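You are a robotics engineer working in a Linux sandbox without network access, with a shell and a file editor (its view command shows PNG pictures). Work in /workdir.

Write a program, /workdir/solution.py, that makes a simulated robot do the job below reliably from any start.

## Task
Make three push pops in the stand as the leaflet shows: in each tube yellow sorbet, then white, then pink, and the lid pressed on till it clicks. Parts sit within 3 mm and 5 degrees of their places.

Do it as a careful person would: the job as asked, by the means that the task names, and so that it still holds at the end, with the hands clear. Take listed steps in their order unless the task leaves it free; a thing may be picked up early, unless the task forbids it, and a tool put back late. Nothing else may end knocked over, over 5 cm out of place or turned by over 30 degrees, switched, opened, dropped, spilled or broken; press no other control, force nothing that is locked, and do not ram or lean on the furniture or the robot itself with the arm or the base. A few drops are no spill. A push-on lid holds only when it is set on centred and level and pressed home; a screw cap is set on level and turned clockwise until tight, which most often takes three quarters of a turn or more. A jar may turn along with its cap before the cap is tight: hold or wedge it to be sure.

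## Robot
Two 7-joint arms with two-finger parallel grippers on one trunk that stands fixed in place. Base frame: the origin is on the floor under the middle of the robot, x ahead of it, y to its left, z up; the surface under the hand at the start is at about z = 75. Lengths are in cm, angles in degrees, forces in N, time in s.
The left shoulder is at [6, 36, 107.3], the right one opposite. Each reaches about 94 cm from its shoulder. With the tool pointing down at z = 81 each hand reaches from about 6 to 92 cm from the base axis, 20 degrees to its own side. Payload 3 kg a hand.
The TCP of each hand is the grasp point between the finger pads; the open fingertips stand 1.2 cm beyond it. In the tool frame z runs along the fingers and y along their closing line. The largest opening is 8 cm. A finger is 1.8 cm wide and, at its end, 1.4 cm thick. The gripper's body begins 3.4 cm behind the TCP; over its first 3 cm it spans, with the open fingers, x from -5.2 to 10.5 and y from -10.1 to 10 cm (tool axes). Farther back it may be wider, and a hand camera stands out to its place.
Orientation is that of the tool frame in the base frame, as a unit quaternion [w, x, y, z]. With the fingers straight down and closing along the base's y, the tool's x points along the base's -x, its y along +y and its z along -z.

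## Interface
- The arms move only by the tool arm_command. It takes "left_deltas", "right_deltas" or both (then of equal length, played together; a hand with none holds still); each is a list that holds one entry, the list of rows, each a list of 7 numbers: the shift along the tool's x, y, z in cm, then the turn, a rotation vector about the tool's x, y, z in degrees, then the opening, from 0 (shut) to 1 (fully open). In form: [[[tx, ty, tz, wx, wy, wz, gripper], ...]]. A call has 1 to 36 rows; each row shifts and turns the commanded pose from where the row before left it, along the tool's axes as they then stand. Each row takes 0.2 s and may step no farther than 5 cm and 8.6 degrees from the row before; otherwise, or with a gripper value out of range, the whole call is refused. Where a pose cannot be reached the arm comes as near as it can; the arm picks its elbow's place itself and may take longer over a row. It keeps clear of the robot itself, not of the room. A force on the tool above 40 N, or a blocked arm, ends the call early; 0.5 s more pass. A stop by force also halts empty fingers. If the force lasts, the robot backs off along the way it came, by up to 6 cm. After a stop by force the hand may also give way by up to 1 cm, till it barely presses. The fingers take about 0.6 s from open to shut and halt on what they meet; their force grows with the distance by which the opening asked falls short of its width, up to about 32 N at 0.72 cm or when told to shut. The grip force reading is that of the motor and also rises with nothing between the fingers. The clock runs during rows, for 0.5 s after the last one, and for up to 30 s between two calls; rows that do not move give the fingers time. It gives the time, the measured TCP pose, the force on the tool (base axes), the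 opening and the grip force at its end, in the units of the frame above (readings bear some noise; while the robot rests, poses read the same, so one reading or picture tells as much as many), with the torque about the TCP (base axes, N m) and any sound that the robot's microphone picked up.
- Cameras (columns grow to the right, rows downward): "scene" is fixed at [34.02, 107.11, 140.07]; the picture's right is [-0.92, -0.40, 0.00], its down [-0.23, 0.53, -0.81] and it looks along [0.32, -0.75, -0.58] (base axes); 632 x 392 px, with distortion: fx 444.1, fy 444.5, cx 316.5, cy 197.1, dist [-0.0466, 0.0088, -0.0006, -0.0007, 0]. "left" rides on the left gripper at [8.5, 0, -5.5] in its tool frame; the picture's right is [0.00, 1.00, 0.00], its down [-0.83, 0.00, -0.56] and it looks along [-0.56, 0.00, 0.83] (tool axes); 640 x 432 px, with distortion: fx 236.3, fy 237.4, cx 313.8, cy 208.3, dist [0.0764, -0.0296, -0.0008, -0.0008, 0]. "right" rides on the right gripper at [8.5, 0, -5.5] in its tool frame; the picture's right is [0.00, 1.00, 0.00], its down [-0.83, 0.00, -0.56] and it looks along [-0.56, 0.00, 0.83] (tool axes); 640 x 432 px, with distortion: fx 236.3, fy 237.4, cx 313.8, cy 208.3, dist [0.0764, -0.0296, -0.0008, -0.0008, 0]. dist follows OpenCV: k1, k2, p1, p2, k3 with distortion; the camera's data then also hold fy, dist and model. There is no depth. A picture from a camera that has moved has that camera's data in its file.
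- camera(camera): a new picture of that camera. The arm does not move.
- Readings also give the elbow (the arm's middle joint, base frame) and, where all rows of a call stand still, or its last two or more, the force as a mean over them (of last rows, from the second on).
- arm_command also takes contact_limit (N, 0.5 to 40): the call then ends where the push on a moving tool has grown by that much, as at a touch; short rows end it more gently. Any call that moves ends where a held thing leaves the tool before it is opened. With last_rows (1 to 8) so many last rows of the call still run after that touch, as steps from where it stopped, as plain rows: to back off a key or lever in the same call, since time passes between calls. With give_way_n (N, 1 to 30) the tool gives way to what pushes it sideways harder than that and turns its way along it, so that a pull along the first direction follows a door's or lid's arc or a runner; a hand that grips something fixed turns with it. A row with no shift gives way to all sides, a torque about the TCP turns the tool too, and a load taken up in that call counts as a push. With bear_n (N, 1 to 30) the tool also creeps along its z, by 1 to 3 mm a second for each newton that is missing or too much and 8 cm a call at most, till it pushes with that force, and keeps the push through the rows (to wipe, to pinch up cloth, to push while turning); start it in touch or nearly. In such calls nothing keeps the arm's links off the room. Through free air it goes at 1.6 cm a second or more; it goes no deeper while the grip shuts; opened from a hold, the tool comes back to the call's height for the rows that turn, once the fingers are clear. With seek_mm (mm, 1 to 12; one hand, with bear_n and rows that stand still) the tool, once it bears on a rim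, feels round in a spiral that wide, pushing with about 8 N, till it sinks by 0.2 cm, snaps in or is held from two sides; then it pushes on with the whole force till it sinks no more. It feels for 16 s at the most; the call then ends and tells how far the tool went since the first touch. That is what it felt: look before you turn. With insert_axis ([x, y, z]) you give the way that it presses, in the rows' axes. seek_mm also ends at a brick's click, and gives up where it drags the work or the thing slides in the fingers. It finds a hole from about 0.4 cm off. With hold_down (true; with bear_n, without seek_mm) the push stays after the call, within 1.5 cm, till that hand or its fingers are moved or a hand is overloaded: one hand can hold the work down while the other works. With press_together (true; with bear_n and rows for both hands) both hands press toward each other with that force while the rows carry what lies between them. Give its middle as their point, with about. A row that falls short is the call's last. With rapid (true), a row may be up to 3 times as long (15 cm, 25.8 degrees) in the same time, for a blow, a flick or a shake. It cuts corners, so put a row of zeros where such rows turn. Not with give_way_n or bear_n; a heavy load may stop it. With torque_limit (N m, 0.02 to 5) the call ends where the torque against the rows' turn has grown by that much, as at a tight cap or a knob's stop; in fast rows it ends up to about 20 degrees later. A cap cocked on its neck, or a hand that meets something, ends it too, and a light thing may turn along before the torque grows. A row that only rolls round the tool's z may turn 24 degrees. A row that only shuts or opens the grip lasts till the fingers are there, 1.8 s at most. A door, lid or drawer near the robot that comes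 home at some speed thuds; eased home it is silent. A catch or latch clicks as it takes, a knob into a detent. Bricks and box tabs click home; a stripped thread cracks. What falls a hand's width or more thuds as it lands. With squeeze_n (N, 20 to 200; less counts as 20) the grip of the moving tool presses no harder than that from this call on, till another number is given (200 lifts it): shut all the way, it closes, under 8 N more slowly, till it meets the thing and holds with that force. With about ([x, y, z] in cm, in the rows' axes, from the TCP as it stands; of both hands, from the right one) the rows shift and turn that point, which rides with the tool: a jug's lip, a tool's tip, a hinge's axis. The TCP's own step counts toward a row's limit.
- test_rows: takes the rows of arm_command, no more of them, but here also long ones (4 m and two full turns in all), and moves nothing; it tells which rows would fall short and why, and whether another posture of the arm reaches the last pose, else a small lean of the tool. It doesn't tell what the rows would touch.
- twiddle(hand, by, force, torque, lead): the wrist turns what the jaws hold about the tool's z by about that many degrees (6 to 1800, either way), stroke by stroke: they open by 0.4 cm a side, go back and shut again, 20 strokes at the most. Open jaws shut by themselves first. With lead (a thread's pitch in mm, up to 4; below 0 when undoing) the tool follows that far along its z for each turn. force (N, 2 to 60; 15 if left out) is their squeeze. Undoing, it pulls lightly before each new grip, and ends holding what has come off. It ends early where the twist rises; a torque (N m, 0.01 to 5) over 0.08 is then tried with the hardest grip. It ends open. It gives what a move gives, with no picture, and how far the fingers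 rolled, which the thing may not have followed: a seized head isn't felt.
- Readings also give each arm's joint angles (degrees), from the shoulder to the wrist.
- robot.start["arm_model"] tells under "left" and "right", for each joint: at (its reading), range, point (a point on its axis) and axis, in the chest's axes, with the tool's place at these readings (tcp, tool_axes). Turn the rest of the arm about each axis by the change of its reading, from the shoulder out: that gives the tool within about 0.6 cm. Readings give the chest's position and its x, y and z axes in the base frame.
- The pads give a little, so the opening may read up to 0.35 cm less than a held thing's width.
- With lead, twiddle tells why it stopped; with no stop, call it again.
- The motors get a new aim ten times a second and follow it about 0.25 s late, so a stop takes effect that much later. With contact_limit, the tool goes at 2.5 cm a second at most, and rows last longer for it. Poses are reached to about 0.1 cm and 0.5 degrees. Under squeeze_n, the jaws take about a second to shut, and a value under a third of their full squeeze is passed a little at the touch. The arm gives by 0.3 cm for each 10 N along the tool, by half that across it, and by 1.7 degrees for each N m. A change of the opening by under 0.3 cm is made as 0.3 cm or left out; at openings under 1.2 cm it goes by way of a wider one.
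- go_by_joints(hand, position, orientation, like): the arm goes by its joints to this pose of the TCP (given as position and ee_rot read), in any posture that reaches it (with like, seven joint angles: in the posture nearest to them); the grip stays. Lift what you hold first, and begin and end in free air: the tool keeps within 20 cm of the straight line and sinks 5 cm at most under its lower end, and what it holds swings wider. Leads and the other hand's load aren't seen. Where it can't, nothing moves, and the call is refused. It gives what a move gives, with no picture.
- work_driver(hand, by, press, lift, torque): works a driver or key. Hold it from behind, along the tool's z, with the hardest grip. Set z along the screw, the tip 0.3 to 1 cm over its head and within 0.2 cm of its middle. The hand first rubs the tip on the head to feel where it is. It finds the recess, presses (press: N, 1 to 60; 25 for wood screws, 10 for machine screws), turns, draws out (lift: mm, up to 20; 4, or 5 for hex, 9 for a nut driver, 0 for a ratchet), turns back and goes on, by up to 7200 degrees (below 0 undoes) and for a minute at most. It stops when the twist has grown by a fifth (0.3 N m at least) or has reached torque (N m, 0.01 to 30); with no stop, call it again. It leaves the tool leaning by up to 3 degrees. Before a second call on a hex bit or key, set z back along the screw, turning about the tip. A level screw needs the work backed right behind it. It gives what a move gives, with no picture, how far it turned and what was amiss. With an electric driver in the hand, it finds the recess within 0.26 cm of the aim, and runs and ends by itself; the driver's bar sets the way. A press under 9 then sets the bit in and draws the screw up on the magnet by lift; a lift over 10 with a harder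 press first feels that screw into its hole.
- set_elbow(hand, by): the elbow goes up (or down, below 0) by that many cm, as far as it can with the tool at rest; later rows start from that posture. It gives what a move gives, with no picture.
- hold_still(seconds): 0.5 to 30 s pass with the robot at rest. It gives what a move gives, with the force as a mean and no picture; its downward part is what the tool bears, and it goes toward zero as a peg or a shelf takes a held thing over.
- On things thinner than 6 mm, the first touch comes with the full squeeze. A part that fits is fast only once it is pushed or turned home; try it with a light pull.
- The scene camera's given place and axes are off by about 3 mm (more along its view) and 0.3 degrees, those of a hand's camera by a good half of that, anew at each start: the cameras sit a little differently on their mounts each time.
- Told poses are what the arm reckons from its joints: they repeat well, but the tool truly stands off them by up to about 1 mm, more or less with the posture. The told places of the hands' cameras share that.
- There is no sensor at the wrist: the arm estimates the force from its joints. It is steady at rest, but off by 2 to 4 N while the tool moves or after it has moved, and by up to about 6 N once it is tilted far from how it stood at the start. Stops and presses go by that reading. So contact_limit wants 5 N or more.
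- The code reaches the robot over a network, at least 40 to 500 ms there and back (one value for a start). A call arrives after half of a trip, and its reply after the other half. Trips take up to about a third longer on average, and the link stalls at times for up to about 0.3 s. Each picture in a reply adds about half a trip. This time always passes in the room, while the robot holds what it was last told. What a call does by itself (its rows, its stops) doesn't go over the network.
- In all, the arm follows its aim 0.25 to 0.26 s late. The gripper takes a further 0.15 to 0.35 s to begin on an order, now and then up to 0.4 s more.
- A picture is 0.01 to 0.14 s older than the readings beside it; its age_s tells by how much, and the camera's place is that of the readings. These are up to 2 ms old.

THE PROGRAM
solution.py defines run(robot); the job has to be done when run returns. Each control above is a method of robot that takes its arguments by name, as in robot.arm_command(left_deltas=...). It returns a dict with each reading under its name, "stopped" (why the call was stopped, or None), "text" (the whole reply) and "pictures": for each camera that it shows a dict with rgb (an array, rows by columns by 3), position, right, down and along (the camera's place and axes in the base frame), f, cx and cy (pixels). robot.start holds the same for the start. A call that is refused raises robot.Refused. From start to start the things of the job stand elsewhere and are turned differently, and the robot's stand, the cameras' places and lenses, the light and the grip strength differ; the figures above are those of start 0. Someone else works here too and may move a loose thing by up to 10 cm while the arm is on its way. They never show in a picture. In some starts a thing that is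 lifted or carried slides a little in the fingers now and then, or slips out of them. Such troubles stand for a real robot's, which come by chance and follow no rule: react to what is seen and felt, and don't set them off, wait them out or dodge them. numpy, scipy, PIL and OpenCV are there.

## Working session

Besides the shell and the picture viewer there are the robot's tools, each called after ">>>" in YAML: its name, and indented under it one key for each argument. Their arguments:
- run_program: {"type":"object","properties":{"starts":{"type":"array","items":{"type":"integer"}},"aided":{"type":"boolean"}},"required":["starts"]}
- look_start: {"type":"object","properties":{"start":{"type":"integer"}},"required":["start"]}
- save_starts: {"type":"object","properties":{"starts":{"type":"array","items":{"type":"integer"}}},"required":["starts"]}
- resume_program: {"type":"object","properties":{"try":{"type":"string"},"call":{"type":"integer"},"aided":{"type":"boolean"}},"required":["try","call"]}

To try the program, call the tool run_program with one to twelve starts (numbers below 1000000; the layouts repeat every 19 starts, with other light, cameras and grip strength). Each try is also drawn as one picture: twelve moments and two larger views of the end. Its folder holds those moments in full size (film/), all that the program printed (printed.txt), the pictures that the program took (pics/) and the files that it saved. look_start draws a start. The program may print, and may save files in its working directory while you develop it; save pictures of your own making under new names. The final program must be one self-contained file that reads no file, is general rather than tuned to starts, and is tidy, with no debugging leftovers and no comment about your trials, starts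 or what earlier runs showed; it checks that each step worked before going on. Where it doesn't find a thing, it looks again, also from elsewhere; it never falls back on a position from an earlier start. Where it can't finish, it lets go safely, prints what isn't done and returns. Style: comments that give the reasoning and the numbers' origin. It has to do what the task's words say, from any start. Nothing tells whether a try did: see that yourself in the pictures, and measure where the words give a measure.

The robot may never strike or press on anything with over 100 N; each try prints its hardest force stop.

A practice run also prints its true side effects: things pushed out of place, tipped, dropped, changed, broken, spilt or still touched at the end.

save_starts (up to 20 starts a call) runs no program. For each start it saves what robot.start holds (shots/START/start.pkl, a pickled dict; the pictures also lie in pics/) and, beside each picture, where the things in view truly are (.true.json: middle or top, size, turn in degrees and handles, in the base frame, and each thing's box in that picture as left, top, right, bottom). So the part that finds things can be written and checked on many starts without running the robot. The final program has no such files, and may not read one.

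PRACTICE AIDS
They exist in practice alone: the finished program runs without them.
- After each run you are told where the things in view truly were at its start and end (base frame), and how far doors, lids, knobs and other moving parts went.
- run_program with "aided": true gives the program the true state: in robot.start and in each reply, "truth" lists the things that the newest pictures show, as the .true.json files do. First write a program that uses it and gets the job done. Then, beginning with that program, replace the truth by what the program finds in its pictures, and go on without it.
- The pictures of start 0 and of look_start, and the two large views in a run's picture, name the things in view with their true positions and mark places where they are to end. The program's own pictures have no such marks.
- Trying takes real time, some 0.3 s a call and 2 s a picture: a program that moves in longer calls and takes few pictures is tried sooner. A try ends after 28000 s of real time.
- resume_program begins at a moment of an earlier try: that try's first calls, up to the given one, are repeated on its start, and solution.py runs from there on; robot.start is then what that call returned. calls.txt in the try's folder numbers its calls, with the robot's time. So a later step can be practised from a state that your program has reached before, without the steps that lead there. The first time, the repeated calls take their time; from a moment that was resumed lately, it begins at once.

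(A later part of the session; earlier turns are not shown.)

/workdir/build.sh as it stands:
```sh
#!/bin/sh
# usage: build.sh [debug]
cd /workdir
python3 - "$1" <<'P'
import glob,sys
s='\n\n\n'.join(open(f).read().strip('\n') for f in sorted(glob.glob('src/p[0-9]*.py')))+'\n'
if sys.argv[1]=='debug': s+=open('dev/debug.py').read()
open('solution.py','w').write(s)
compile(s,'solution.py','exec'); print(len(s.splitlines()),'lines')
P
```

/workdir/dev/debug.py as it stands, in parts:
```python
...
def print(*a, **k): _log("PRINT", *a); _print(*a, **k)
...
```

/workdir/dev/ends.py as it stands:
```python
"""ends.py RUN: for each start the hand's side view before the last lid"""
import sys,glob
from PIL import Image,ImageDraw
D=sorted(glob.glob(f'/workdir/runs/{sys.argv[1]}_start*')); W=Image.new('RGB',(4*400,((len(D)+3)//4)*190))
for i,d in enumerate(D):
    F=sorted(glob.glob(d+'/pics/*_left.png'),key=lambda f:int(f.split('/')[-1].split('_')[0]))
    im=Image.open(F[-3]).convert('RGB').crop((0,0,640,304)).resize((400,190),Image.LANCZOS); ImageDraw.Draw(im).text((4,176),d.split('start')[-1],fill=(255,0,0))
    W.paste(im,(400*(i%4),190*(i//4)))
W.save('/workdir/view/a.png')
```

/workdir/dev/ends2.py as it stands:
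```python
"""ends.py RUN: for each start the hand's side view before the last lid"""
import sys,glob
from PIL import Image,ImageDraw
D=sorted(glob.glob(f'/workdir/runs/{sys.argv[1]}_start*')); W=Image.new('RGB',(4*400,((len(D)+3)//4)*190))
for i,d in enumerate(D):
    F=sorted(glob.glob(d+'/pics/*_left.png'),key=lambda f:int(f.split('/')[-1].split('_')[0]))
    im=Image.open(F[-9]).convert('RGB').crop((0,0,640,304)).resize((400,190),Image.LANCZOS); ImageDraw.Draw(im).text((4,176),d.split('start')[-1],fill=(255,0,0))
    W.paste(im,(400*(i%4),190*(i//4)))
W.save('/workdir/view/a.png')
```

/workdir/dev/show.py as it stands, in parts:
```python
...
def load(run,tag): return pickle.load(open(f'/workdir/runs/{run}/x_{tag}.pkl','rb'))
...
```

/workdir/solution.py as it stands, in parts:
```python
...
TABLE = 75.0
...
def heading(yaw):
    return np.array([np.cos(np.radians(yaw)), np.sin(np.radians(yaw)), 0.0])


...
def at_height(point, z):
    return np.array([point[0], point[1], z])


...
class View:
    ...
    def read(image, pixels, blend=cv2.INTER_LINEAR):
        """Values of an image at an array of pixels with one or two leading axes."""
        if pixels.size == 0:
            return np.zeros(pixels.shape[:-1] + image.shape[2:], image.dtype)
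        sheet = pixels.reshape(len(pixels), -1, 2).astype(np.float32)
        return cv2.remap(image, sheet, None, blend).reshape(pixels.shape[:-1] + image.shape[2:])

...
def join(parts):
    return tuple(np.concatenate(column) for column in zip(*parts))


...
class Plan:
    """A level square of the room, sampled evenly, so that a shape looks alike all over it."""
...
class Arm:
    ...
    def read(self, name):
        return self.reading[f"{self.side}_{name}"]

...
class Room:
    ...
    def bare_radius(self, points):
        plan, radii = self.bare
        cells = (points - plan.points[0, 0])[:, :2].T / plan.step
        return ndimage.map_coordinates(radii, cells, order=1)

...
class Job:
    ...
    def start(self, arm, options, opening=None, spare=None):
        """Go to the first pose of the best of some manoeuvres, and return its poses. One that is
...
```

View /workdir/view/a.png

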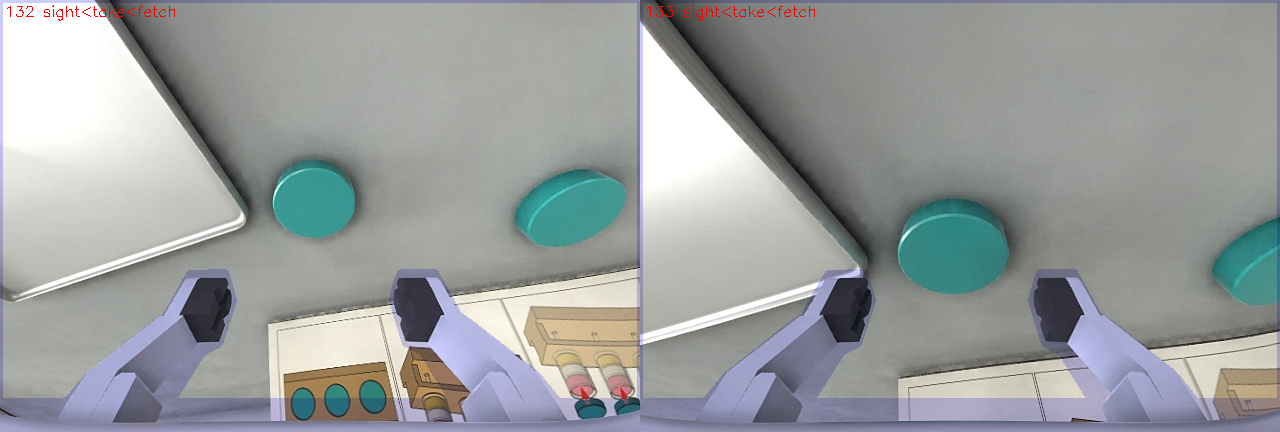

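```bash
cd /workdir/dev; cat > m12.py <<'E'
import glob,re,pickle,sys,numpy as np
sys.path.insert(0,'/workdir')
from solution import *
for d in sorted(glob.glob('/workdir/runs/03[67]_start*')):
    n=int(d.split('start')[1]); st=pickle.load(open(f'/workdir/shots/{n%19}/start.pkl','rb'))
    sh=st["chest position"] + np.dot(st["arm_model"]['left']["point"][0], st["chest axes"])
    room=Room(); plan=Plan(at_height(sh+[52,0,0],TABLE),60,TABLE,.5); room.bare=plan,pickle.load(open(d+'/bare1.pkl','rb'))
    L=open(d+'/log.txt').read().split('=== ADD')[1]
    for m in list(re.finditer(r'      lid \[\s*(\S+)\s+(\S+)\s+(\S+)\s*\]',L))[:3]:
        c=np.array([float(x) for x in m.groups()])
        r=[room.bare_radius(np.array([c+s*4.9*heading(y+90) for s in(1,-1)])).min() for y in range(-90,90,15)]
        if min(r)<.6: print(n,c[:2].round(0),' '.join('%.1f'%x for x in r))
E
python3 m12.py
```

```text
100 [87. 60.] 0.2 0.6 0.7 0.5 0.3 0.2 0.2 0.3 0.0 0.1 0.1 0.1
100 [56. 51.] 0.0 0.0 0.4 0.3 0.0 0.0 0.0 0.0 0.1 0.2 0.0 0.0
100 [78. 35.] 0.4 0.1 0.0 0.0 0.0 0.0 0.0 0.0 0.0 0.0 0.0 0.1
101 [80. 29.] 0.4 0.8 0.0 0.0 0.5 0.2 0.1 0.0 0.0 0.2 0.3 0.2
101 [83. 39.] 0.1 0.4 0.5 0.4 0.5 0.5 0.4 0.0 0.1 0.1 0.2 0.0
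101 [77. 19.] 0.2 0.0 0.0 0.0 0.0 0.0 0.0 0.0 0.0 0.1 0.3 0.0
102 [44. 34.] 0.2 0.4 0.1 0.3 0.1 0.0 0.0 0.0 0.2 0.3 0.5 0.4
102 [77. 28.] 0.3 0.6 0.2 0.0 0.0 0.2 0.0 0.1 0.5 0.4 0.2 0.2
102 [72. 15.] 0.0 0.3 0.0 0.0 0.0 0.0 0.0 0.0 0.0 0.0 0.0 0.3
103 [69. 28.] 0.0 0.0 0.0 0.0 0.0 0.4 0.3 0.0 0.0 0.2 0.4 0.0
103 [73. 37.] 0.0 0.0 0.4 0.5 0.2 0.0 0.0 0.0 0.0 0.0 0.2 0.2
103 [87. -4.] 0.1 0.5 0.0 0.0 0.0 0.0 0.0 0.0 0.0 0.0 0.0 0.2
104 [68. 43.] 0.1 0.0 0.0 0.5 0.4 0.3 0.5 0.0 0.0 0.1 0.5 0.5
104 [72. 34.] 0.4 0.5 0.5 0.5 0.5 0.3 0.3 0.1 0.2 0.4 0.2 0.2
104 [73. 23.] 0.7 0.5 0.0 0.0 0.3 0.3 0.0 0.0 0.0 0.2 0.5 0.5
105 [77. 26.] 0.5 0.4 0.1 0.0 0.0 0.1 0.0 0.1 0.1 0.3 0.4 0.4
105 [73. 50.] 0.5 0.6 0.0 0.6 0.1 0.0 0.0 0.0 0.0 0.5 0.5 0.5
105 [73. 36.] 0.5 0.2 0.0 0.0 0.5 1.0 0.6 0.0 0.0 0.0 0.1 0.6
106 [76. 33.] 0.1 0.4 0.0 0.3 0.5 1.0 0.1 0.0 0.0 0.3 0.4 0.4
106 [80. 63.] 0.0 0.4 0.6 0.0 0.4 0.3 0.3 0.7 0.7 0.5 0.4 0.2
106 [72. 45.] 1.0 0.8 0.3 0.5 0.3 0.3 0.5 0.2 0.0 0.0 0.3 0.8
107 [63. 35.] 0.0 0.7 0.6 0.5 0.6 0.7 0.1 0.0 0.0 0.0 0.2 0.3
107 [75. 29.] 0.5 0.4 0.1 0.0 0.0 0.3 0.1 0.0 0.1 0.0 0.1 0.4
107 [70. 13.] 0.0 0.0 0.0 0.0 0.0 0.0 0.0 0.0 0.0 0.0 0.0 0.0
108 [74. 11.] 0.4 0.3 0.2 0.0 0.2 0.0 0.0 0.0 0.0 0.5 0.2 0.7
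108 [45. 38.] 0.1 0.0 0.0 0.1 0.0 0.3 0.6 0.1 0.1 0.0 0.4 0.2
108 [62. 36.] 0.0 0.0 0.0 0.0 0.0 0.0 0.0 0.0 0.0 0.0 0.0 0.0
109 [75. 24.] 0.2 0.5 0.5 0.1 0.1 0.0 0.1 0.0 0.0 0.2 0.1 0.1
109 [70. 46.] 0.2 0.5 0.5 0.2 0.3 0.3 0.2 0.0 0.2 0.0 0.1 0.4
109 [76. 35.] 0.2 0.0 0.5 0.3 0.3 0.5 0.1 0.0 0.1 0.2 0.1 0.0
110 [78. 43.] 0.0 0.0 0.0 0.0 0.2 0.5 0.4 0.0 0.1 0.1 0.0 0.0
110 [68. 32.] 0.0 0.2 0.0 0.2 0.6 0.8 0.1 0.3 0.2 0.0 0.0 0.1
110 [73. 17.] 0.0 0.2 0.0 0.1 0.4 0.0 0.0 0.0 0.0 0.3 0.3 0.2
111 [78. 37.] 0.4 0.5 0.2 0.5 0.4 0.0 0.0 0.0 0.1 0.3 0.1 0.3
111 [77. 16.] 0.4 0.0 0.3 0.4 0.2 0.0 0.0 0.0 0.1 0.2 0.5 0.4
111 [81. 27.] 0.4 0.1 0.3 0.6 0.0 0.4 0.1 0.2 0.4 0.5 0.1 0.0
112 [78. 34.] 0.0 0.0 0.2 0.1 0.4 0.1 0.1 0.0 0.0 0.1 0.2 0.0
112 [78. 44.] 0.0 0.0 0.0 0.4 0.4 0.3 0.2 0.3 0.2 0.3 0.0 0.0
112 [78. 24.] 0.0 0.3 0.3 0.2 0.4 0.7 0.5 0.0 0.5 0.6 0.0 0.0
113 [56. 20.] 0.0 0.0 0.0 0.0 0.0 0.1 0.0 0.0 0.0 0.0 0.0 0.1
113 [73. 40.] 0.0 0.3 0.3 0.0 0.2 0.3 0.0 0.0 0.0 0.0 0.2 0.0
113 [68. 24.] 0.0 0.1 0.1 0.0 0.0 0.0 0.0 0.0 0.0 0.0 0.2 0.0
114 [77. 42.] 0.4 0.5 0.6 0.1 0.3 0.5 0.3 0.0 0.0 0.2 0.5 0.5
114 [50. 58.] 0.3 0.0 0.1 0.0 0.0 0.0 0.1 0.0 0.0 0.1 0.3 0.2
114 [85. 62.] 0.4 0.1 0.6 0.0 0.3 0.5 0.4 0.0 0.0 0.1 0.9 0.5
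115 [70. 26.] 0.5 0.0 0.0 0.0 0.2 0.7 0.3 0.0 0.0 0.5 0.4 0.5
115 [76. 39.] 0.1 0.4 0.6 0.7 0.3 0.4 0.1 0.0 0.1 0.2 0.4 0.3
115 [74. 16.] 0.1 0.5 0.5 0.0 0.3 0.3 0.2 0.2 0.3 0.2 0.0 0.3
116 [79. 22.] 0.5 0.5 0.0 0.0 0.0 0.0 0.0 0.1 0.5 0.6 0.6 0.7
116 [80. 46.] 0.8 0.6 0.6 0.7 0.5 0.1 0.1 0.0 0.4 0.6 0.4 0.6
116 [72. 32.] 0.0 0.0 0.0 0.3 0.4 0.4 0.4 0.0 0.0 0.0 0.0 0.0
117 [71. 35.] 0.0 0.3 0.5 0.7 0.6 0.8 0.8 0.1 0.0 0.1 0.3 0.3
117 [76. 22.] 0.1 0.1 0.0 0.1 0.1 0.1 0.3 0.0 0.1 0.2 0.4 0.2
117 [66. 20.] 0.0 0.0 0.0 0.0 0.6 0.2 0.3 0.2 0.2 0.3 0.5 0.0
118 [83. 26.] 0.4 0.4 0.2 0.0 0.0 0.4 0.0 0.3 0.6 0.5 0.3 0.2
118 [62. 47.] 0.0 0.1 0.7 0.4 0.0 0.2 0.2 0.3 0.0 0.0 0.0 0.0
118 [85. 36.] 0.0 0.0 0.0 0.5 0.4 0.4 0.5 0.2 0.8 0.1 0.0 0.0
```

>>> run_program:
  starts: [137,138,139,140,141,142,143,144,145,146]

```text
start 137: the program ran to its end; ended at 651 s after 551 calls; force stops 0; side effects: none; picture: runs/048_start137/film.png
truly, at the start (base frame, cm): push pop stand middle [64.5, 33.1, 78.9], turned -175.0 degrees; push pop tube middle [81.9, 63.2, 78.0], turned -94.0 degrees; passion fruit sorbet round middle [61.4, 15.4, 76.5], turned -91.0 degrees; coconut sorbet round middle [68.4, 15.2, 76.5], turned -91.0 degrees; raspberry sorbet round middle [75.4, 15.1, 76.5], turned -91.0 degrees; push pop tube middle [81.4, 56.0, 78.0], turned -94.0 degrees; passion fruit sorbet round middle [61.3, 8.4, 76.5], turned -91.0 degrees; coconut sorbet round middle [68.3, 8.2, 76.5], turned -91.0 degrees; raspberry sorbet round middle [75.3, 8.1, 76.5], turned -91.0 degrees; push pop tube middle [80.9, 48.8, 78.0], turned -94.0 degrees; passion fruit sorbet round middle [61.2, 1.4, 76.5], turned -91.0 degrees; coconut sorbet round middle [68.2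, 1.2, 76.5], turned -91.0 degrees; raspberry sorbet round middle [75.2, 1.1, 76.5], turned -91.0 degrees; push pop lid middle [62.6, 46.5, 75.7], turned -93.0 degrees; push pop lid middle [84.7, 36.1, 75.7], turned -51.0 degrees; push pop lid middle [83.6, 25.5, 75.7], turned -24.0 degrees
truly, at the end (base frame, cm): push pop stand middle [64.5, 33.1, 78.9], turned -175.0 degrees; push pop tube middle [72.0, 33.7, 83.1], turned -175.0 degrees; passion fruit sorbet round middle [57.1, 32.3, 84.4], turned -140.0 degrees; coconut sorbet round middle [56.9, 32.5, 86.5], turned -164.0 degrees; raspberry sorbet round middle [57.0, 32.4, 88.7], turned -162.0 degrees; push pop tube middle [64.6, 33.1, 83.1], turned -178.0 degrees; passion fruit sorbet round middle [64.7, 33.0, 84.4], turned -147.0 degrees; coconut sorbet round middle [64.6, 33.2, 86.5], turned -147.0 degrees; raspberry sorbet round middle [64.5, 33.1, 88.7], turned -149.0 degrees; push pop tube middle [57.0, 32.4, 83.1], turned -165.0 degrees; passion fruit sorbet round middle [71.9, 33.6, 84.4], turned -149.0 degrees; coconut sorbet round middle [72.1, 33.7, 86.5], turned -148.0 degrees; raspberry sorbet round middle [72.0, 33.7, 88.7], turned -144.0 degrees; push pop lid middle [57.0, 32.4, 89.8], turned -88.0 degrees; push pop lid middle [72.0, 33.7, 89.8], turned -76.0 degrees; push pop lid middle [64.6, 33.1, 89.8], turned -79.0 degrees

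start 138: the program ran to its end; ended at 1199 s after 756 calls; force stops 0; side effects: none; picture: runs/048_start138/film.png
truly, at the start (base frame, cm): push pop stand middle [59.0, 29.9, 78.9], turned 29.0 degrees; push pop tube middle [72.1, 65.2, 78.0], turned -90.0 degrees; passion fruit sorbet round middle [65.3, 10.7, 76.5], turned -113.0 degrees; coconut sorbet round middle [71.8, 8.0, 76.5], turned -113.0 degrees; raspberry sorbet round middle [78.2, 5.3, 76.5], turned -113.0 degrees; push pop tube middle [72.1, 58.0, 78.0], turned -90.0 degrees; passion fruit sorbet round middle [62.6, 4.2, 76.5], turned -113.0 degrees; coconut sorbet round middle [69.1, 1.5, 76.5], turned -113.0 degrees; raspberry sorbet round middle [75.5, -1.2, 76.5], turned -113.0 degrees; push pop tube middle [72.1, 50.8, 78.0], turned -90.0 degrees; passion fruit sorbet round middle [59.9, -2.3, 76.5], turned -113.0 degrees; coconut sorbet round middle [66.4, -5.0, 76.5], turned -113.0 degrees; raspberry sorbet round middle [72.8, -7.7, 76.5], turned -113.0 degrees; push pop lid middle [55.7, 51.6, 75.7], turned -153.0 degrees; push pop lid middle [87.0, 60.1, 75.7], turned -49.0 degrees; push pop lid middle [77.8, 35.2, 75.7], turned 30.0 degrees
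truly, at the end (base frame, cm): push pop stand middle [58.7, 37.6, 78.9], turned 30.0 degrees; push pop tube middle [65.2, 41.3, 83.1], turned -154.0 degrees; passion fruit sorbet round middle [52.3, 33.7, 84.4], turned -124.0 degrees; coconut sorbet round middle [52.2, 33.6, 86.5], turned -135.0 degrees; raspberry sorbet round middle [52.4, 33.7, 88.7], turned -124.0 degrees; push pop tube middle [58.7, 37.6, 83.1], turned -157.0 degrees; passion fruit sorbet round middle [65.1, 41.3, 84.4], turned -167.0 degrees; coconut sorbet round middle [58.5, 37.6, 86.5], turned -139.0 degrees; push pop tube middle [52.3, 33.8, 83.1], turned -136.0 degrees; passion fruit sorbet round middle [58.6, 37.5, 84.4], turned 178.0 degrees; coconut sorbet round middle [65.3, 41.1, 86.5], turned -142.0 degrees; push pop lid middle [52.3, 33.8, 89.8], turned -154.0 degrees; push pop lid middle [65.2, 41.3, 89.8], turned -85.0 degrees; push pop lid middle [58.7, 37.6, 89.8], turned -17.0 degrees; basket hoop middle [66.0, -35.0, 75.8], turned -90.0 degrees; juice pan middle [67.8, -52.5, 76.3], turned -90.0 degrees
tube for place 1, attempt 1: the stand is not where it was
tube for place 3, attempt 1: it is not all the way down
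yellow sorbet for place 2, attempt 1: the left arm stopped: stopped in row 5 (left hand): the held thing left the tool; the commanded pose is now the measured one
yellow sorbet for place 2, attempt 2: the left arm stopped: stopped in row 6 (left hand): the held thing left the tool; the commanded pose is now the measured one
pink sorbet for place 1, attempt 1: the round did not go into the mouth

start 139: the program ran to its end; ended at 664 s after 554 calls; force stops 0; side effects: none; picture: runs/048_start139/film.png
truly, at the start (base frame, cm): push pop stand middle [63.9, 24.9, 78.9], turned 103.0 degrees; push pop tube middle [75.9, 63.3, 78.0], turned -96.0 degrees; passion fruit sorbet round middle [70.0, 2.5, 76.5], turned -117.0 degrees; coconut sorbet round middle [76.2, -0.7, 76.5], turned -117.0 degrees; raspberry sorbet round middle [82.4, -4.0, 76.5], turned -117.0 degrees; push pop tube middle [75.2, 56.2, 78.0], turned -96.0 degrees; passion fruit sorbet round middle [66.8, -3.7, 76.5], turned -117.0 degrees; coconut sorbet round middle [73.0, -6.9, 76.5], turned -117.0 degrees; raspberry sorbet round middle [79.2, -10.2, 76.5], turned -117.0 degrees; push pop tube middle [74.4, 49.0, 78.0], turned -96.0 degrees; passion fruit sorbet round middle [63.6, -9.9, 76.5], turned -117.0 degrees; coconut sorbet round middle [69.8, -13.2, 76.5], turned -117.0 degrees; raspberry sorbet round middle [76.0, -16.4, 76.5], turned -117.0 degrees; push pop lid middle [83.3, 38.8, 75.7], turned -109.0 degrees; push pop lid middle [77.4, 18.8, 75.7], turned -114.0 degrees; push pop lid middle [80.5, 28.8, 75.7], turned -71.0 degrees
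truly, at the end (base frame, cm): push pop stand middle [63.9, 24.8, 78.9], turned 102.0 degrees; push pop tube middle [65.5, 17.4, 83.1], turned -45.0 degrees; passion fruit sorbet round middle [62.2, 32.2, 84.4], turned -76.0 degrees; coconut sorbet round middle [62.5, 32.2, 86.5], turned -73.0 degrees; raspberry sorbet round middle [62.5, 32.2, 88.7], turned -75.0 degrees; push pop tube middle [63.9, 24.8, 83.1], turned -36.0 degrees; passion fruit sorbet round middle [63.9, 24.9, 84.4], turned -75.0 degrees; coconut sorbet round middle [63.9, 24.9, 86.5], turned -77.0 degrees; raspberry sorbet round middle [64.0, 24.8, 88.7], turned -78.0 degrees; push pop tube middle [62.4, 32.2, 83.1], turned -51.0 degrees; passion fruit sorbet round middle [65.4, 17.4, 84.4], turned -56.0 degrees; coconut sorbet round middle [65.5, 17.5, 86.5], turned -57.0 degrees; raspberry sorbet round middle [65.6, 17.5, 88.7], turned -70.0 degrees; push pop lid middle [65.5, 17.4, 89.8], turned -123.0 degrees; push pop lid middle [62.4, 32.2, 89.8], turned 17.0 degrees; push pop lid middle [63.9, 24.8, 89.8], turned -88.0 degrees

start 140: the program ran to its end; ended at 839 s after 555 calls; force stops 0; side effects: none; picture: runs/048_start140/film.png
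truly, at the start (base frame, cm): push pop stand middle [57.9, 26.7, 78.9], turned -88.0 degrees; push pop tube middle [67.9, 62.9, 78.0], turned -83.0 degrees; passion fruit sorbet round middle [62.3, 4.6, 76.5], turned -90.0 degrees; coconut sorbet round middle [69.3, 4.6, 76.5], turned -90.0 degrees; raspberry sorbet round middle [76.3, 4.7, 76.5], turned -90.0 degrees; push pop tube middle [68.8, 55.8, 78.0], turned -83.0 degrees; passion fruit sorbet round middle [62.3, -2.4, 76.5], turned -90.0 degrees; coconut sorbet round middle [69.3, -2.4, 76.5], turned -90.0 degrees; raspberry sorbet round middle [76.3, -2.3, 76.5], turned -90.0 degrees; push pop tube middle [69.7, 48.7, 78.0], turned -83.0 degrees; passion fruit sorbet round middle [62.3, -9.4, 76.5], turned -90.0 degrees; coconut sorbet round middle [69.3, -9.4, 76.5], turned -90.0 degrees; raspberry sorbet round middle [76.3, -9.3, 76.5], turned -90.0 degrees; push pop lid middle [76.6, 27.5, 75.7], turned -79.0 degrees; push pop lid middle [43.7, 34.1, 75.7], turned 21.0 degrees; push pop lid middle [71.7, 14.4, 75.7], turned -74.0 degrees
truly, at the end (base frame, cm): push pop stand middle [57.9, 26.7, 78.9], turned -88.0 degrees; push pop tube middle [58.1, 19.2, 83.1], turned -47.0 degrees; passion fruit sorbet round middle [57.7, 34.1, 84.4], turned -59.0 degrees; coconut sorbet round middle [57.7, 34.4, 86.5], turned -61.0 degrees; raspberry sorbet round middle [57.8, 34.3, 88.7], turned -71.0 degrees; push pop tube middle [57.9, 26.8, 83.1], turned -47.0 degrees; passion fruit sorbet round middle [57.9, 26.7, 84.4], turned -58.0 degrees; coconut sorbet round middle [57.8, 26.8, 86.5], turned -58.0 degrees; raspberry sorbet round middle [57.9, 26.8, 88.7], turned -58.0 degrees; push pop tube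 middle [57.7, 34.3, 83.1], turned -48.0 degrees; passion fruit sorbet round middle [58.1, 19.4, 84.4], turned -45.0 degrees; coconut sorbet round middle [58.1, 19.1, 86.5], turned -58.0 degrees; push pop lid middle [58.1, 19.2, 89.8], turned -108.0 degrees; push pop lid middle [57.7, 34.3, 89.8], turned -8.0 degrees; push pop lid middle [57.9, 26.8, 89.8], turned -72.0 degrees; basket hoop middle [61.0, -40.0, 75.8], turned -90.0 degrees

start 141: the program ran to its end; ended at 688 s after 583 calls; force stops 0; side effects: none; picture: runs/048_start141/film.png
truly, at the start (base frame, cm): push pop stand middle [55.4, 26.0, 78.9], turned -87.0 degrees; push pop tube middle [61.5, 63.4, 78.0], turned -82.0 degrees; passion fruit sorbet round middle [55.1, 5.6, 76.5], turned -115.0 degrees; coconut sorbet round middle [61.4, 2.6, 76.5], turned -115.0 degrees; raspberry sorbet round middle [67.7, -0.4, 76.5], turned -115.0 degrees; push pop tube middle [62.4, 56.2, 78.0], turned -82.0 degrees; passion fruit sorbet round middle [52.1, -0.7, 76.5], turned -115.0 degrees; coconut sorbet round middle [58.4, -3.7, 76.5], turned -115.0 degrees; raspberry sorbet round middle [64.7, -6.7, 76.5], turned -115.0 degrees; push pop tube middle [63.4, 49.1, 78.0], turned -82.0 degrees; passion fruit sorbet round middle [49.1, -7.0, 76.5], turned -115.0 degrees; coconut sorbet round middle [55.4, -10.0, 76.5], turned -115.0 degrees; raspberry sorbet round middle [61.8, -13.0, 76.5], turned -115.0 degrees; push pop lid middle [68.7, 28.1, 75.7], turned 99.0 degrees; push pop lid middle [73.0, 37.1, 75.7], turned -84.0 degrees; push pop lid middle [87.2, -4.4, 75.7], turned 118.0 degrees
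truly, at the end (base frame, cm): push pop stand middle [55.4, 26.0, 78.9], turned -87.0 degrees; push pop tube middle [55.7, 18.5, 83.1], turned -61.0 degrees; passion fruit sorbet round middle [54.8, 33.7, 84.4], turned -58.0 degrees; coconut sorbet round middle [54.9, 33.7, 86.5], turned -81.0 degrees; raspberry sorbet round middle [54.9, 33.6, 88.7], turned -83.0 degrees; push pop tube middle [55.4, 26.0, 83.1], turned -43.0 degrees; passion fruit sorbet round middle [55.4, 25.9, 84.4], turned -66.0 degrees; coconut sorbet round middle [55.5, 26.0, 86.5], turned -82.0 degrees; push pop tube middle [54.9, 33.5, 83.1], turned -124.0 degrees; passion fruit sorbet round middle [55.7, 18.6, 84.4], turned -66.0 degrees; coconut sorbet round middle [55.6, 18.4, 86.5], turned -66.0 degrees; push pop lid middle [54.9, 33.5, 89.8], turned 99.0 degrees; push pop lid middle [55.4, 26.0, 89.8], turned -109.0 degrees; push pop lid middle [55.7, 18.5, 89.8], turned 128.0 degrees; basket hoop middle [61.0, -40.0, 75.8], turned -90.0 degrees; pulp bag middle [75.0, -39.5, 78.1], turned 0.0 degrees

start 142: the program ran to its end; ended at 792 s after 600 calls; force stops 0; side effects: none; picture: runs/048_start142/film.png
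truly, at the start (base frame, cm): push pop stand middle [51.9, 30.8, 78.9], turned 60.0 degrees; push pop tube middle [72.5, 68.3, 78.0], turned -115.0 degrees; passion fruit sorbet round middle [57.6, 8.5, 76.5], turned -87.0 degrees; coconut sorbet round middle [64.6, 8.8, 76.5], turned -87.0 degrees; raspberry sorbet round middle [71.6, 9.2, 76.5], turned -87.0 degrees; push pop tube middle [69.4, 61.7, 78.0], turned -115.0 degrees; passion fruit sorbet round middle [58.0, 1.5, 76.5], turned -87.0 degrees; coconut sorbet round middle [65.0, 1.8, 76.5], turned -87.0 degrees; raspberry sorbet round middle [72.0, 2.2, 76.5], turned -87.0 degrees; push pop tube middle [66.4, 55.2, 78.0], turned -115.0 degrees; passion fruit sorbet round middle [58.4, -5.5, 76.5], turned -87.0 degrees; coconut sorbet round middle [65.3, -5.2, 76.5], turned -87.0 degrees; raspberry sorbet round middle [72.3, -4.8, 76.5], turned -87.0 degrees; push pop lid middle [68.1, 42.6, 75.7], turned -79.0 degrees; push pop lid middle [72.5, 34.0, 75.7], turned -117.0 degrees; push pop lid middle [73.2, 23.1, 75.7], turned -57.0 degrees
truly, at the end (base frame, cm): push pop stand middle [51.9, 30.8, 78.9], turned 60.0 degrees; coconut sorbet round middle [48.3, 24.3, 86.5], turned -93.0 degrees; push pop tube middle [51.9, 30.8, 83.1], turned -124.0 degrees; passion fruit sorbet round middle [51.9, 30.9, 84.4], turned -88.0 degrees; coconut sorbet round middle [52.0, 30.9, 86.5], turned -85.0 degrees; push pop tube middle [48.1, 24.3, 83.1], turned -138.0 degrees; push pop lid middle [48.1, 24.3, 89.8], turned -63.0 degrees; push pop lid middle [51.9, 30.8, 89.8], turned -118.0 degrees; push pop lid middle [55.6, 37.3, 89.8], turned -41.0 degrees; basket hoop middle [61.0, -35.0, 75.8], turned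 -90.0 degrees; juice pan middle [62.8, -52.5, 76.3], turned -90.0 degrees; pulp bag middle [75.0, -34.5, 78.1], turned 0.0 degrees; pulp bag middle [75.0, -40.5, 78.1], turned 0.0 degrees; pulp dish middle [75.0, -37.5, 75.5], turned -90.0 degrees
white sorbet for place 2, attempt 1: the white sorbet is not where it was

start 143: the program ran to its end; ended at 745 s after 560 calls; force stops 0; side effects: none; picture: runs/048_start143/film.png
truly, at the start (base frame, cm): push pop stand middle [60.1, 35.0, 78.9], turned 100.0 degrees; push pop tube middle [69.4, 73.8, 78.0], turned -93.0 degrees; passion fruit sorbet round middle [67.4, 14.0, 76.5], turned -115.0 degrees; coconut sorbet round middle [73.8, 11.1, 76.5], turned -115.0 degrees; raspberry sorbet round middle [80.1, 8.1, 76.5], turned -115.0 degrees; push pop tube middle [69.0, 66.6, 78.0], turned -93.0 degrees; passion fruit sorbet round middle [64.5, 7.6, 76.5], turned -115.0 degrees; coconut sorbet round middle [70.9, 4.7, 76.5], turned -115.0 degrees; raspberry sorbet round middle [77.2, 1.8, 76.5], turned -115.0 degrees; push pop tube middle [68.7, 59.4, 78.0], turned -93.0 degrees; passion fruit sorbet round middle [61.6, 1.3, 76.5], turned -115.0 degrees; coconut sorbet round middle [67.9, -1.6, 76.5], turned -115.0 degrees; raspberry sorbet round middle [74.3, -4.6, 76.5], turned -115.0 degrees; push pop lid middle [72.9, 50.0, 75.7], turned 25.0 degrees; push pop lid middle [73.2, 35.5, 75.7], turned 11.0 degrees; push pop lid middle [77.5, 25.7, 75.7], turned -124.0 degrees
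truly, at the end (base frame, cm): push pop stand middle [60.1, 35.0, 78.9], turned 100.0 degrees; push pop tube middle [61.3, 27.6, 83.1], turned -53.0 degrees; passion fruit sorbet round middle [60.1, 34.9, 84.4], turned -73.0 degrees; coconut sorbet round middle [60.2, 35.0, 86.5], turned -89.0 degrees; push pop tube middle [60.1, 35.0, 83.1], turned -39.0 degrees; passion fruit sorbet round middle [58.8, 42.5, 84.4], turned -104.0 degrees; coconut sorbet round middle [58.9, 42.3, 86.5], turned -75.0 degrees; push pop tube middle [58.8, 42.4, 83.1], turned -39.0 degrees; push pop lid middle [60.1, 35.0, 89.8], turned 50.0 degrees; push pop lid middle [58.8, 42.4, 89.8], turned 6.0 degrees; push pop lid middle [61.3, 27.6, 89.8], turned -127.0 degrees; basket hoop middle [66.0, -30.0, 75.8], turned -90.0 degrees; juice pan middle [67.8, -47.5, 76.3], turned -90.0 degrees; pulp bag middle [80.0, -35.5, 78.1], turned 0.0 degrees; pulp bag middle [80.0, -29.5, 78.1], turned 0.0 degrees

start 144: the program ran to its end; ended at 809 s after 603 calls; force stops 0; side effects: none; picture: runs/048_start144/film.png
truly, at the start (base frame, cm): push pop stand middle [56.2, 36.3, 78.9], turned 77.0 degrees; push pop tube middle [65.7, 74.5, 78.0], turned -105.0 degrees; passion fruit sorbet round middle [61.7, 14.0, 76.5], turned -82.0 degrees; coconut sorbet round middle [68.6, 14.9, 76.5], turned -82.0 degrees; raspberry sorbet round middle [75.5, 15.9, 76.5], turned -82.0 degrees; push pop tube middle [63.8, 67.5, 78.0], turned -105.0 degrees; passion fruit sorbet round middle [62.6, 7.0, 76.5], turned -82.0 degrees; coconut sorbet round middle [69.6, 8.0, 76.5], turned -82.0 degrees; raspberry sorbet round middle [76.5, 9.0, 76.5], turned -82.0 degrees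; push pop tube middle [61.9, 60.6, 78.0], turned -105.0 degrees; passion fruit sorbet round middle [63.6, 0.1, 76.5], turned -82.0 degrees; coconut sorbet round middle [70.5, 1.1, 76.5], turned -82.0 degrees; raspberry sorbet round middle [77.5, 2.0, 76.5], turned -82.0 degrees; push pop lid middle [80.5, 63.1, 75.7], turned -83.0 degrees; push pop lid middle [72.0, 44.9, 75.7], turned 48.0 degrees; push pop lid middle [75.8, 33.2, 75.7], turned -86.0 degrees
truly, at the end (base frame, cm): push pop stand middle [56.2, 36.3, 78.9], turned 77.0 degrees; push pop tube middle [57.9, 43.5, 83.1], turned -120.0 degrees; passion fruit sorbet round middle [54.7, 29.0, 84.4], turned -78.0 degrees; coconut sorbet round middle [54.7, 29.1, 86.5], turned -82.0 degrees; raspberry sorbet round middle [54.6, 28.8, 88.7], turned -80.0 degrees; push pop tube middle [56.2, 36.3, 83.1], turned -122.0 degrees; passion fruit sorbet round middle [56.2, 36.4, 84.4], turned -67.0 degrees; coconut sorbet round middle [56.2, 36.5, 86.5], turned -65.0 degrees; raspberry sorbet round middle [56.2, 36.5, 88.7], turned -80.0 degrees; push pop tube middle [54.5, 28.9, 83.1], turned -37.0 degrees; passion fruit sorbet round middle [58.1, 43.5, 84.4], turned -65.0 degrees; coconut sorbet round middle [57.9, 43.4, 86.5], turned -65.0 degrees; raspberry sorbet round middle [57.9, 43.6, 88.7], turned -62.0 degrees; push pop lid middle [56.2, 36.3, 89.8], turned -82.0 degrees; push pop lid middle [54.5, 28.9, 89.8], turned 34.0 degrees; push pop lid middle [57.9, 43.5, 89.8], turned -37.0 degrees
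lid for place 2, attempt 1: the left arm stopped: stopped in row 5 (left hand): the held thing left the tool; the commanded pose is now the measured one

start 145: the program ran to its end; ended at 823 s after 603 calls; force stops 0; side effects: none; picture: runs/048_start145/film.png
truly, at the start (base frame, cm): push pop stand middle [47.9, 31.5, 78.9], turned -75.0 degrees; push pop tube middle [68.6, 61.6, 78.0], turned -97.0 degrees; passion fruit sorbet round middle [52.7, 1.9, 76.5], turned -84.0 degrees; coconut sorbet round middle [59.6, 2.7, 76.5], turned -84.0 degrees; raspberry sorbet round middle [66.6, 3.5, 76.5], turned -84.0 degrees; push pop tube middle [67.8, 54.4, 78.0], turned -97.0 degrees; passion fruit sorbet round middle [53.5, -5.0, 76.5], turned -84.0 degrees; coconut sorbet round middle [60.4, -4.2, 76.5], turned -84.0 degrees; raspberry sorbet round middle [67.4, -3.5, 76.5], turned -84.0 degrees; push pop tube middle [67.0, 47.3, 78.0], turned -97.0 degrees; passion fruit sorbet round middle [54.2, -12.0, 76.5], turned -84.0 degrees; coconut sorbet round middle [61.2, -11.2, 76.5], turned -84.0 degrees; raspberry sorbet round middle [68.2, -10.4, 76.5], turned -84.0 degrees; push pop lid middle [63.1, 35.5, 75.7], turned -120.0 degrees; push pop lid middle [75.5, 29.2, 75.7], turned 112.0 degrees; push pop lid middle [70.3, 13.2, 75.7], turned 178.0 degrees
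truly, at the end (base frame, cm): push pop stand middle [47.9, 31.5, 78.9], turned -76.0 degrees; push pop tube middle [49.8, 24.3, 83.1], turned -34.0 degrees; passion fruit sorbet round middle [45.9, 38.9, 84.4], turned -39.0 degrees; coconut sorbet round middle [46.0, 38.7, 86.5], turned -43.0 degrees; push pop tube middle [47.8, 31.5, 83.1], turned -21.0 degrees; passion fruit sorbet round middle [47.8, 31.4, 84.4], turned -23.0 degrees; coconut sorbet round middle [47.9, 31.5, 86.5], turned -50.0 degrees; push pop tube middle [46.0, 38.8, 83.1], turned 115.0 degrees; coconut sorbet round middle [49.9, 24.2, 86.5], turned -24.0 degrees; push pop lid middle [46.0, 38.8, 89.8], turned -119.0 degrees; push pop lid middle [47.8, 31.5, 89.8], turned 96.0 degrees; push pop lid middle [49.8, 24.3, 89.8], turned -153.0 degrees; basket hoop middle [61.0, -40.0, 75.8], turned -90.0 degrees; pulp bag middle [75.0, -39.5, 78.1], turned 0.0 degrees; pulp bag middle [75.0, -45.5, 78.1], turned 0.0 degrees; juice pan middle [62.8, -57.5, 76.3], turned -90.0 degrees
lid for place 2, attempt 1: the fingers met something on the way to the lid

start 146: the program ran to its end; ended at 764 s after 593 calls; force stops 0; side effects: none; picture: runs/048_start146/film.png
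truly, at the start (base frame, cm): push pop stand middle [59.1, 26.0, 78.9], turned -4.0 degrees; push pop tube middle [69.3, 61.3, 78.0], turned -88.0 degrees; passion fruit sorbet round middle [48.9, 9.8, 76.5], turned -89.0 degrees; coconut sorbet round middle [55.9, 9.9, 76.5], turned -89.0 degrees; raspberry sorbet round middle [62.8, 10.0, 76.5], turned -89.0 degrees; push pop tube middle [69.6, 54.1, 78.0], turned -88.0 degrees; passion fruit sorbet round middle [49.0, 2.8, 76.5], turned -89.0 degrees; coconut sorbet round middle [56.0, 2.9, 76.5], turned -89.0 degrees; raspberry sorbet round middle [63.0, 3.0, 76.5], turned -89.0 degrees; push pop tube middle [69.9, 46.9, 78.0], turned -88.0 degrees; passion fruit sorbet round middle [49.1, -4.2, 76.5], turned -89.0 degrees; coconut sorbet round middle [56.1, -4.1, 76.5], turned -89.0 degrees; raspberry sorbet round middle [63.1, -4.0, 76.5], turned -89.0 degrees; push pop lid middle [62.4, 36.6, 75.7], turned 1.0 degrees; push pop lid middle [45.3, 37.9, 75.7], turned 146.0 degrees; push pop lid middle [74.6, 11.2, 75.7], turned -125.0 degrees
truly, at the end (base frame, cm): push pop stand middle [59.1, 26.0, 78.9], turned -4.0 degrees; push pop tube middle [66.5, 25.4, 83.1], turned 158.0 degrees; push pop tube middle [59.1, 25.9, 83.1], turned 159.0 degrees; passion fruit sorbet round middle [59.1, 26.0, 84.4], turned -138.0 degrees; coconut sorbet round middle [59.1, 26.0, 86.5], turned -156.0 degrees; push pop tube middle [51.6, 26.4, 83.1], turned -169.0 degrees; push pop lid middle [59.1, 25.9, 89.8], turned 28.0 degrees; push pop lid middle [51.6, 26.4, 89.8], turned 107.0 degrees; push pop lid middle [66.5, 25.4, 89.8], turned 168.0 degrees; basket hoop middle [61.0, -40.0, 75.8], turned -90.0 degrees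; pulp bag middle [75.0, -39.5, 78.1], turned 0.0 degrees; pulp bag middle [75.0, -45.5, 78.1], turned 0.0 degrees; juice pan middle [62.8, -57.5, 76.3], turned -90.0 degrees; pulp dish middle [75.0, -42.5, 75.5], turned -90.0 degrees; tube rest middle [72.0, 54.2, 75.6], turned -88.0 degrees
lid for place 3, attempt 1: the lid is not where it was
```

```bash
cd /workdir/dev; python3 - <<'E'
import glob
from PIL import Image,ImageDraw
d='/workdir/runs/047_start134'
F=sorted([f for f in glob.glob(d+'/pics/*_left.png') if '/000_' not in f],key=lambda f:int(f.split('/')[-1].split('_')[0]))
W=Image.new('RGB',(4*400,3*270))
for k,i in enumerate(range(33,45)):
    im=Image.open(F[i]).convert('RGB').resize((400,270)); ImageDraw.Draw(im).text((4,4),str(i),fill=(255,0,0)); W.paste(im,(400*(k%4),270*(k//4)))
W.save('/workdir/view/a.png')
E
```

```text
(no output)
```

View /workdir/view/a.png

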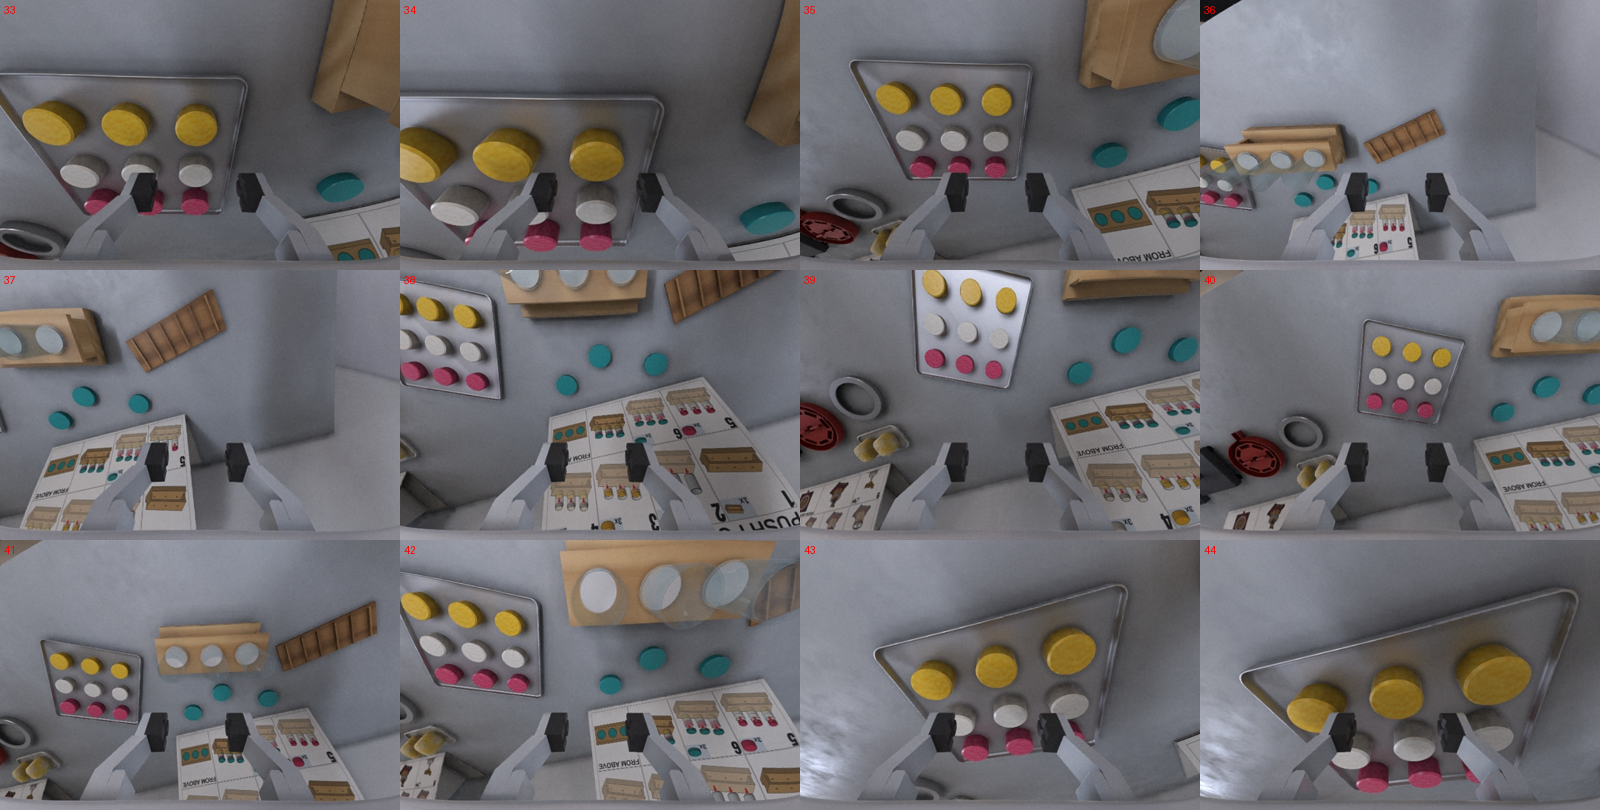

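```bash
cd /workdir/dev; python3 ends.py 048; cp ../view/a.png ../view/b.png; python3 ends2.py 048; cp /workdir/solution.py /workdir/final_v1.py
```

```text
(no output)
```

View /workdir/view/b.png

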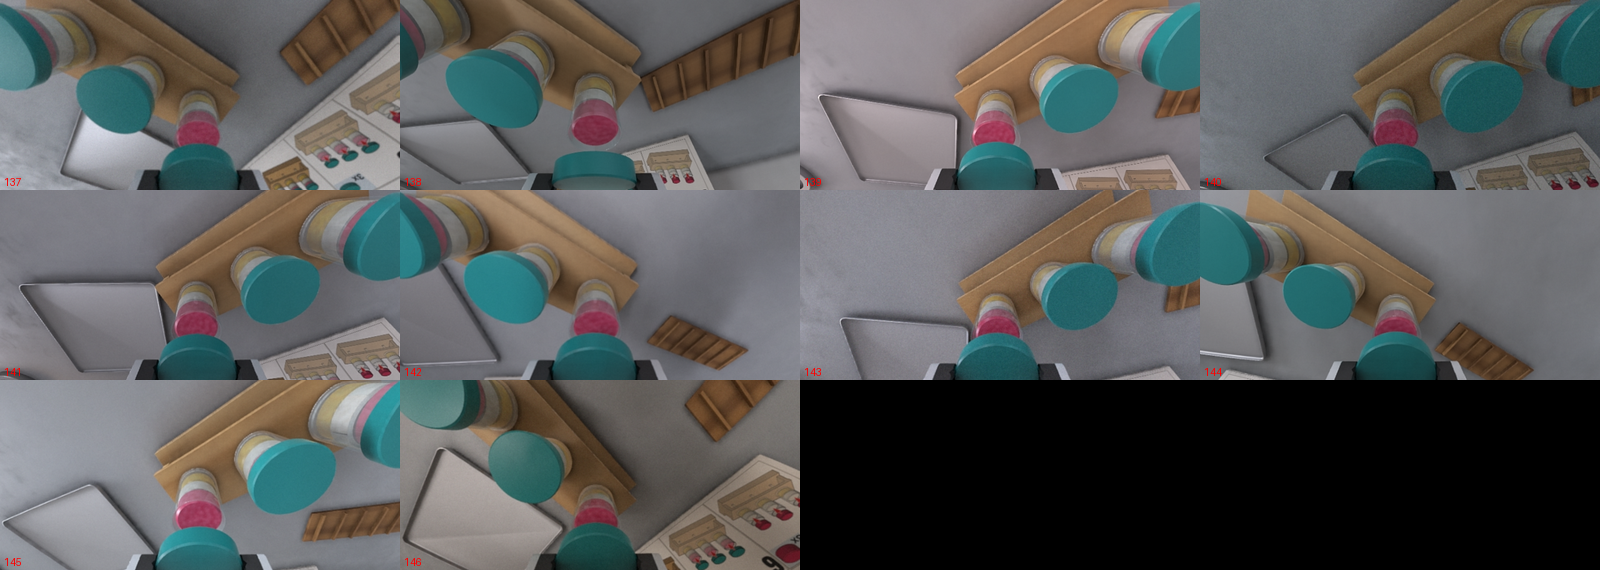

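View /workdir/view/a.png

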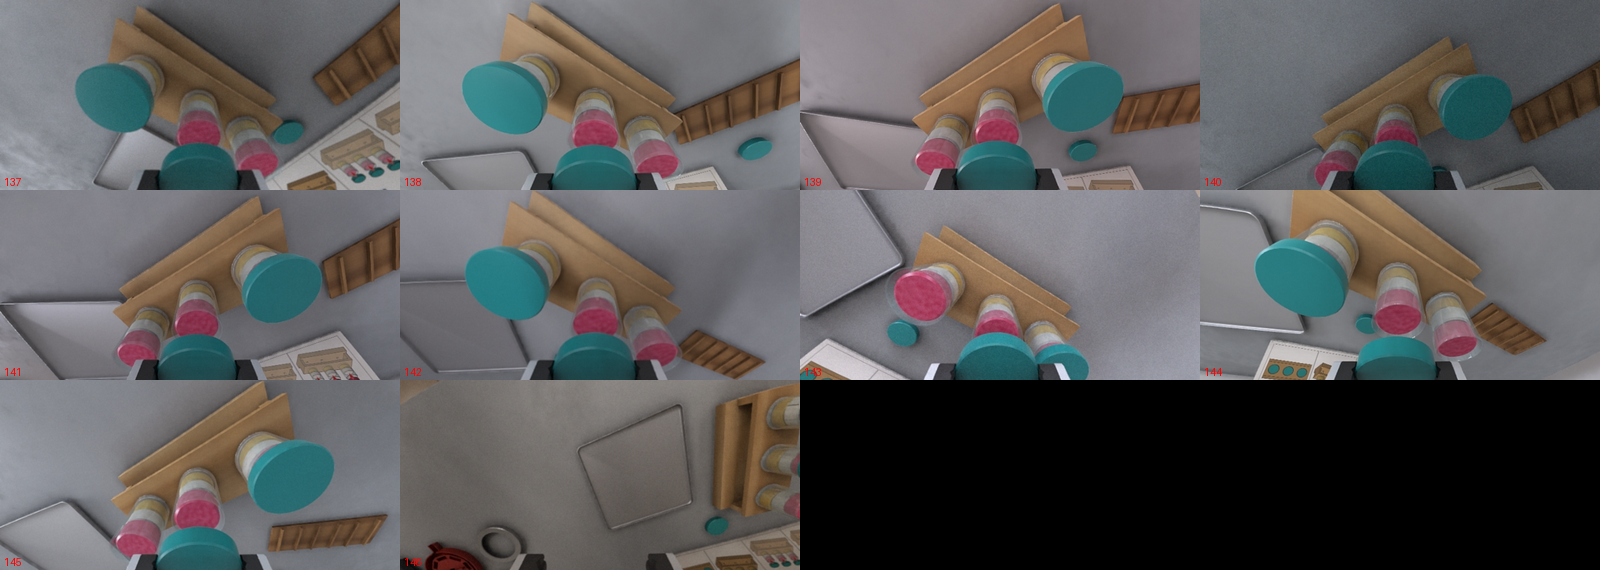

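```bash
cd /workdir; ./build.sh debug
```

```text
1715 lines
```

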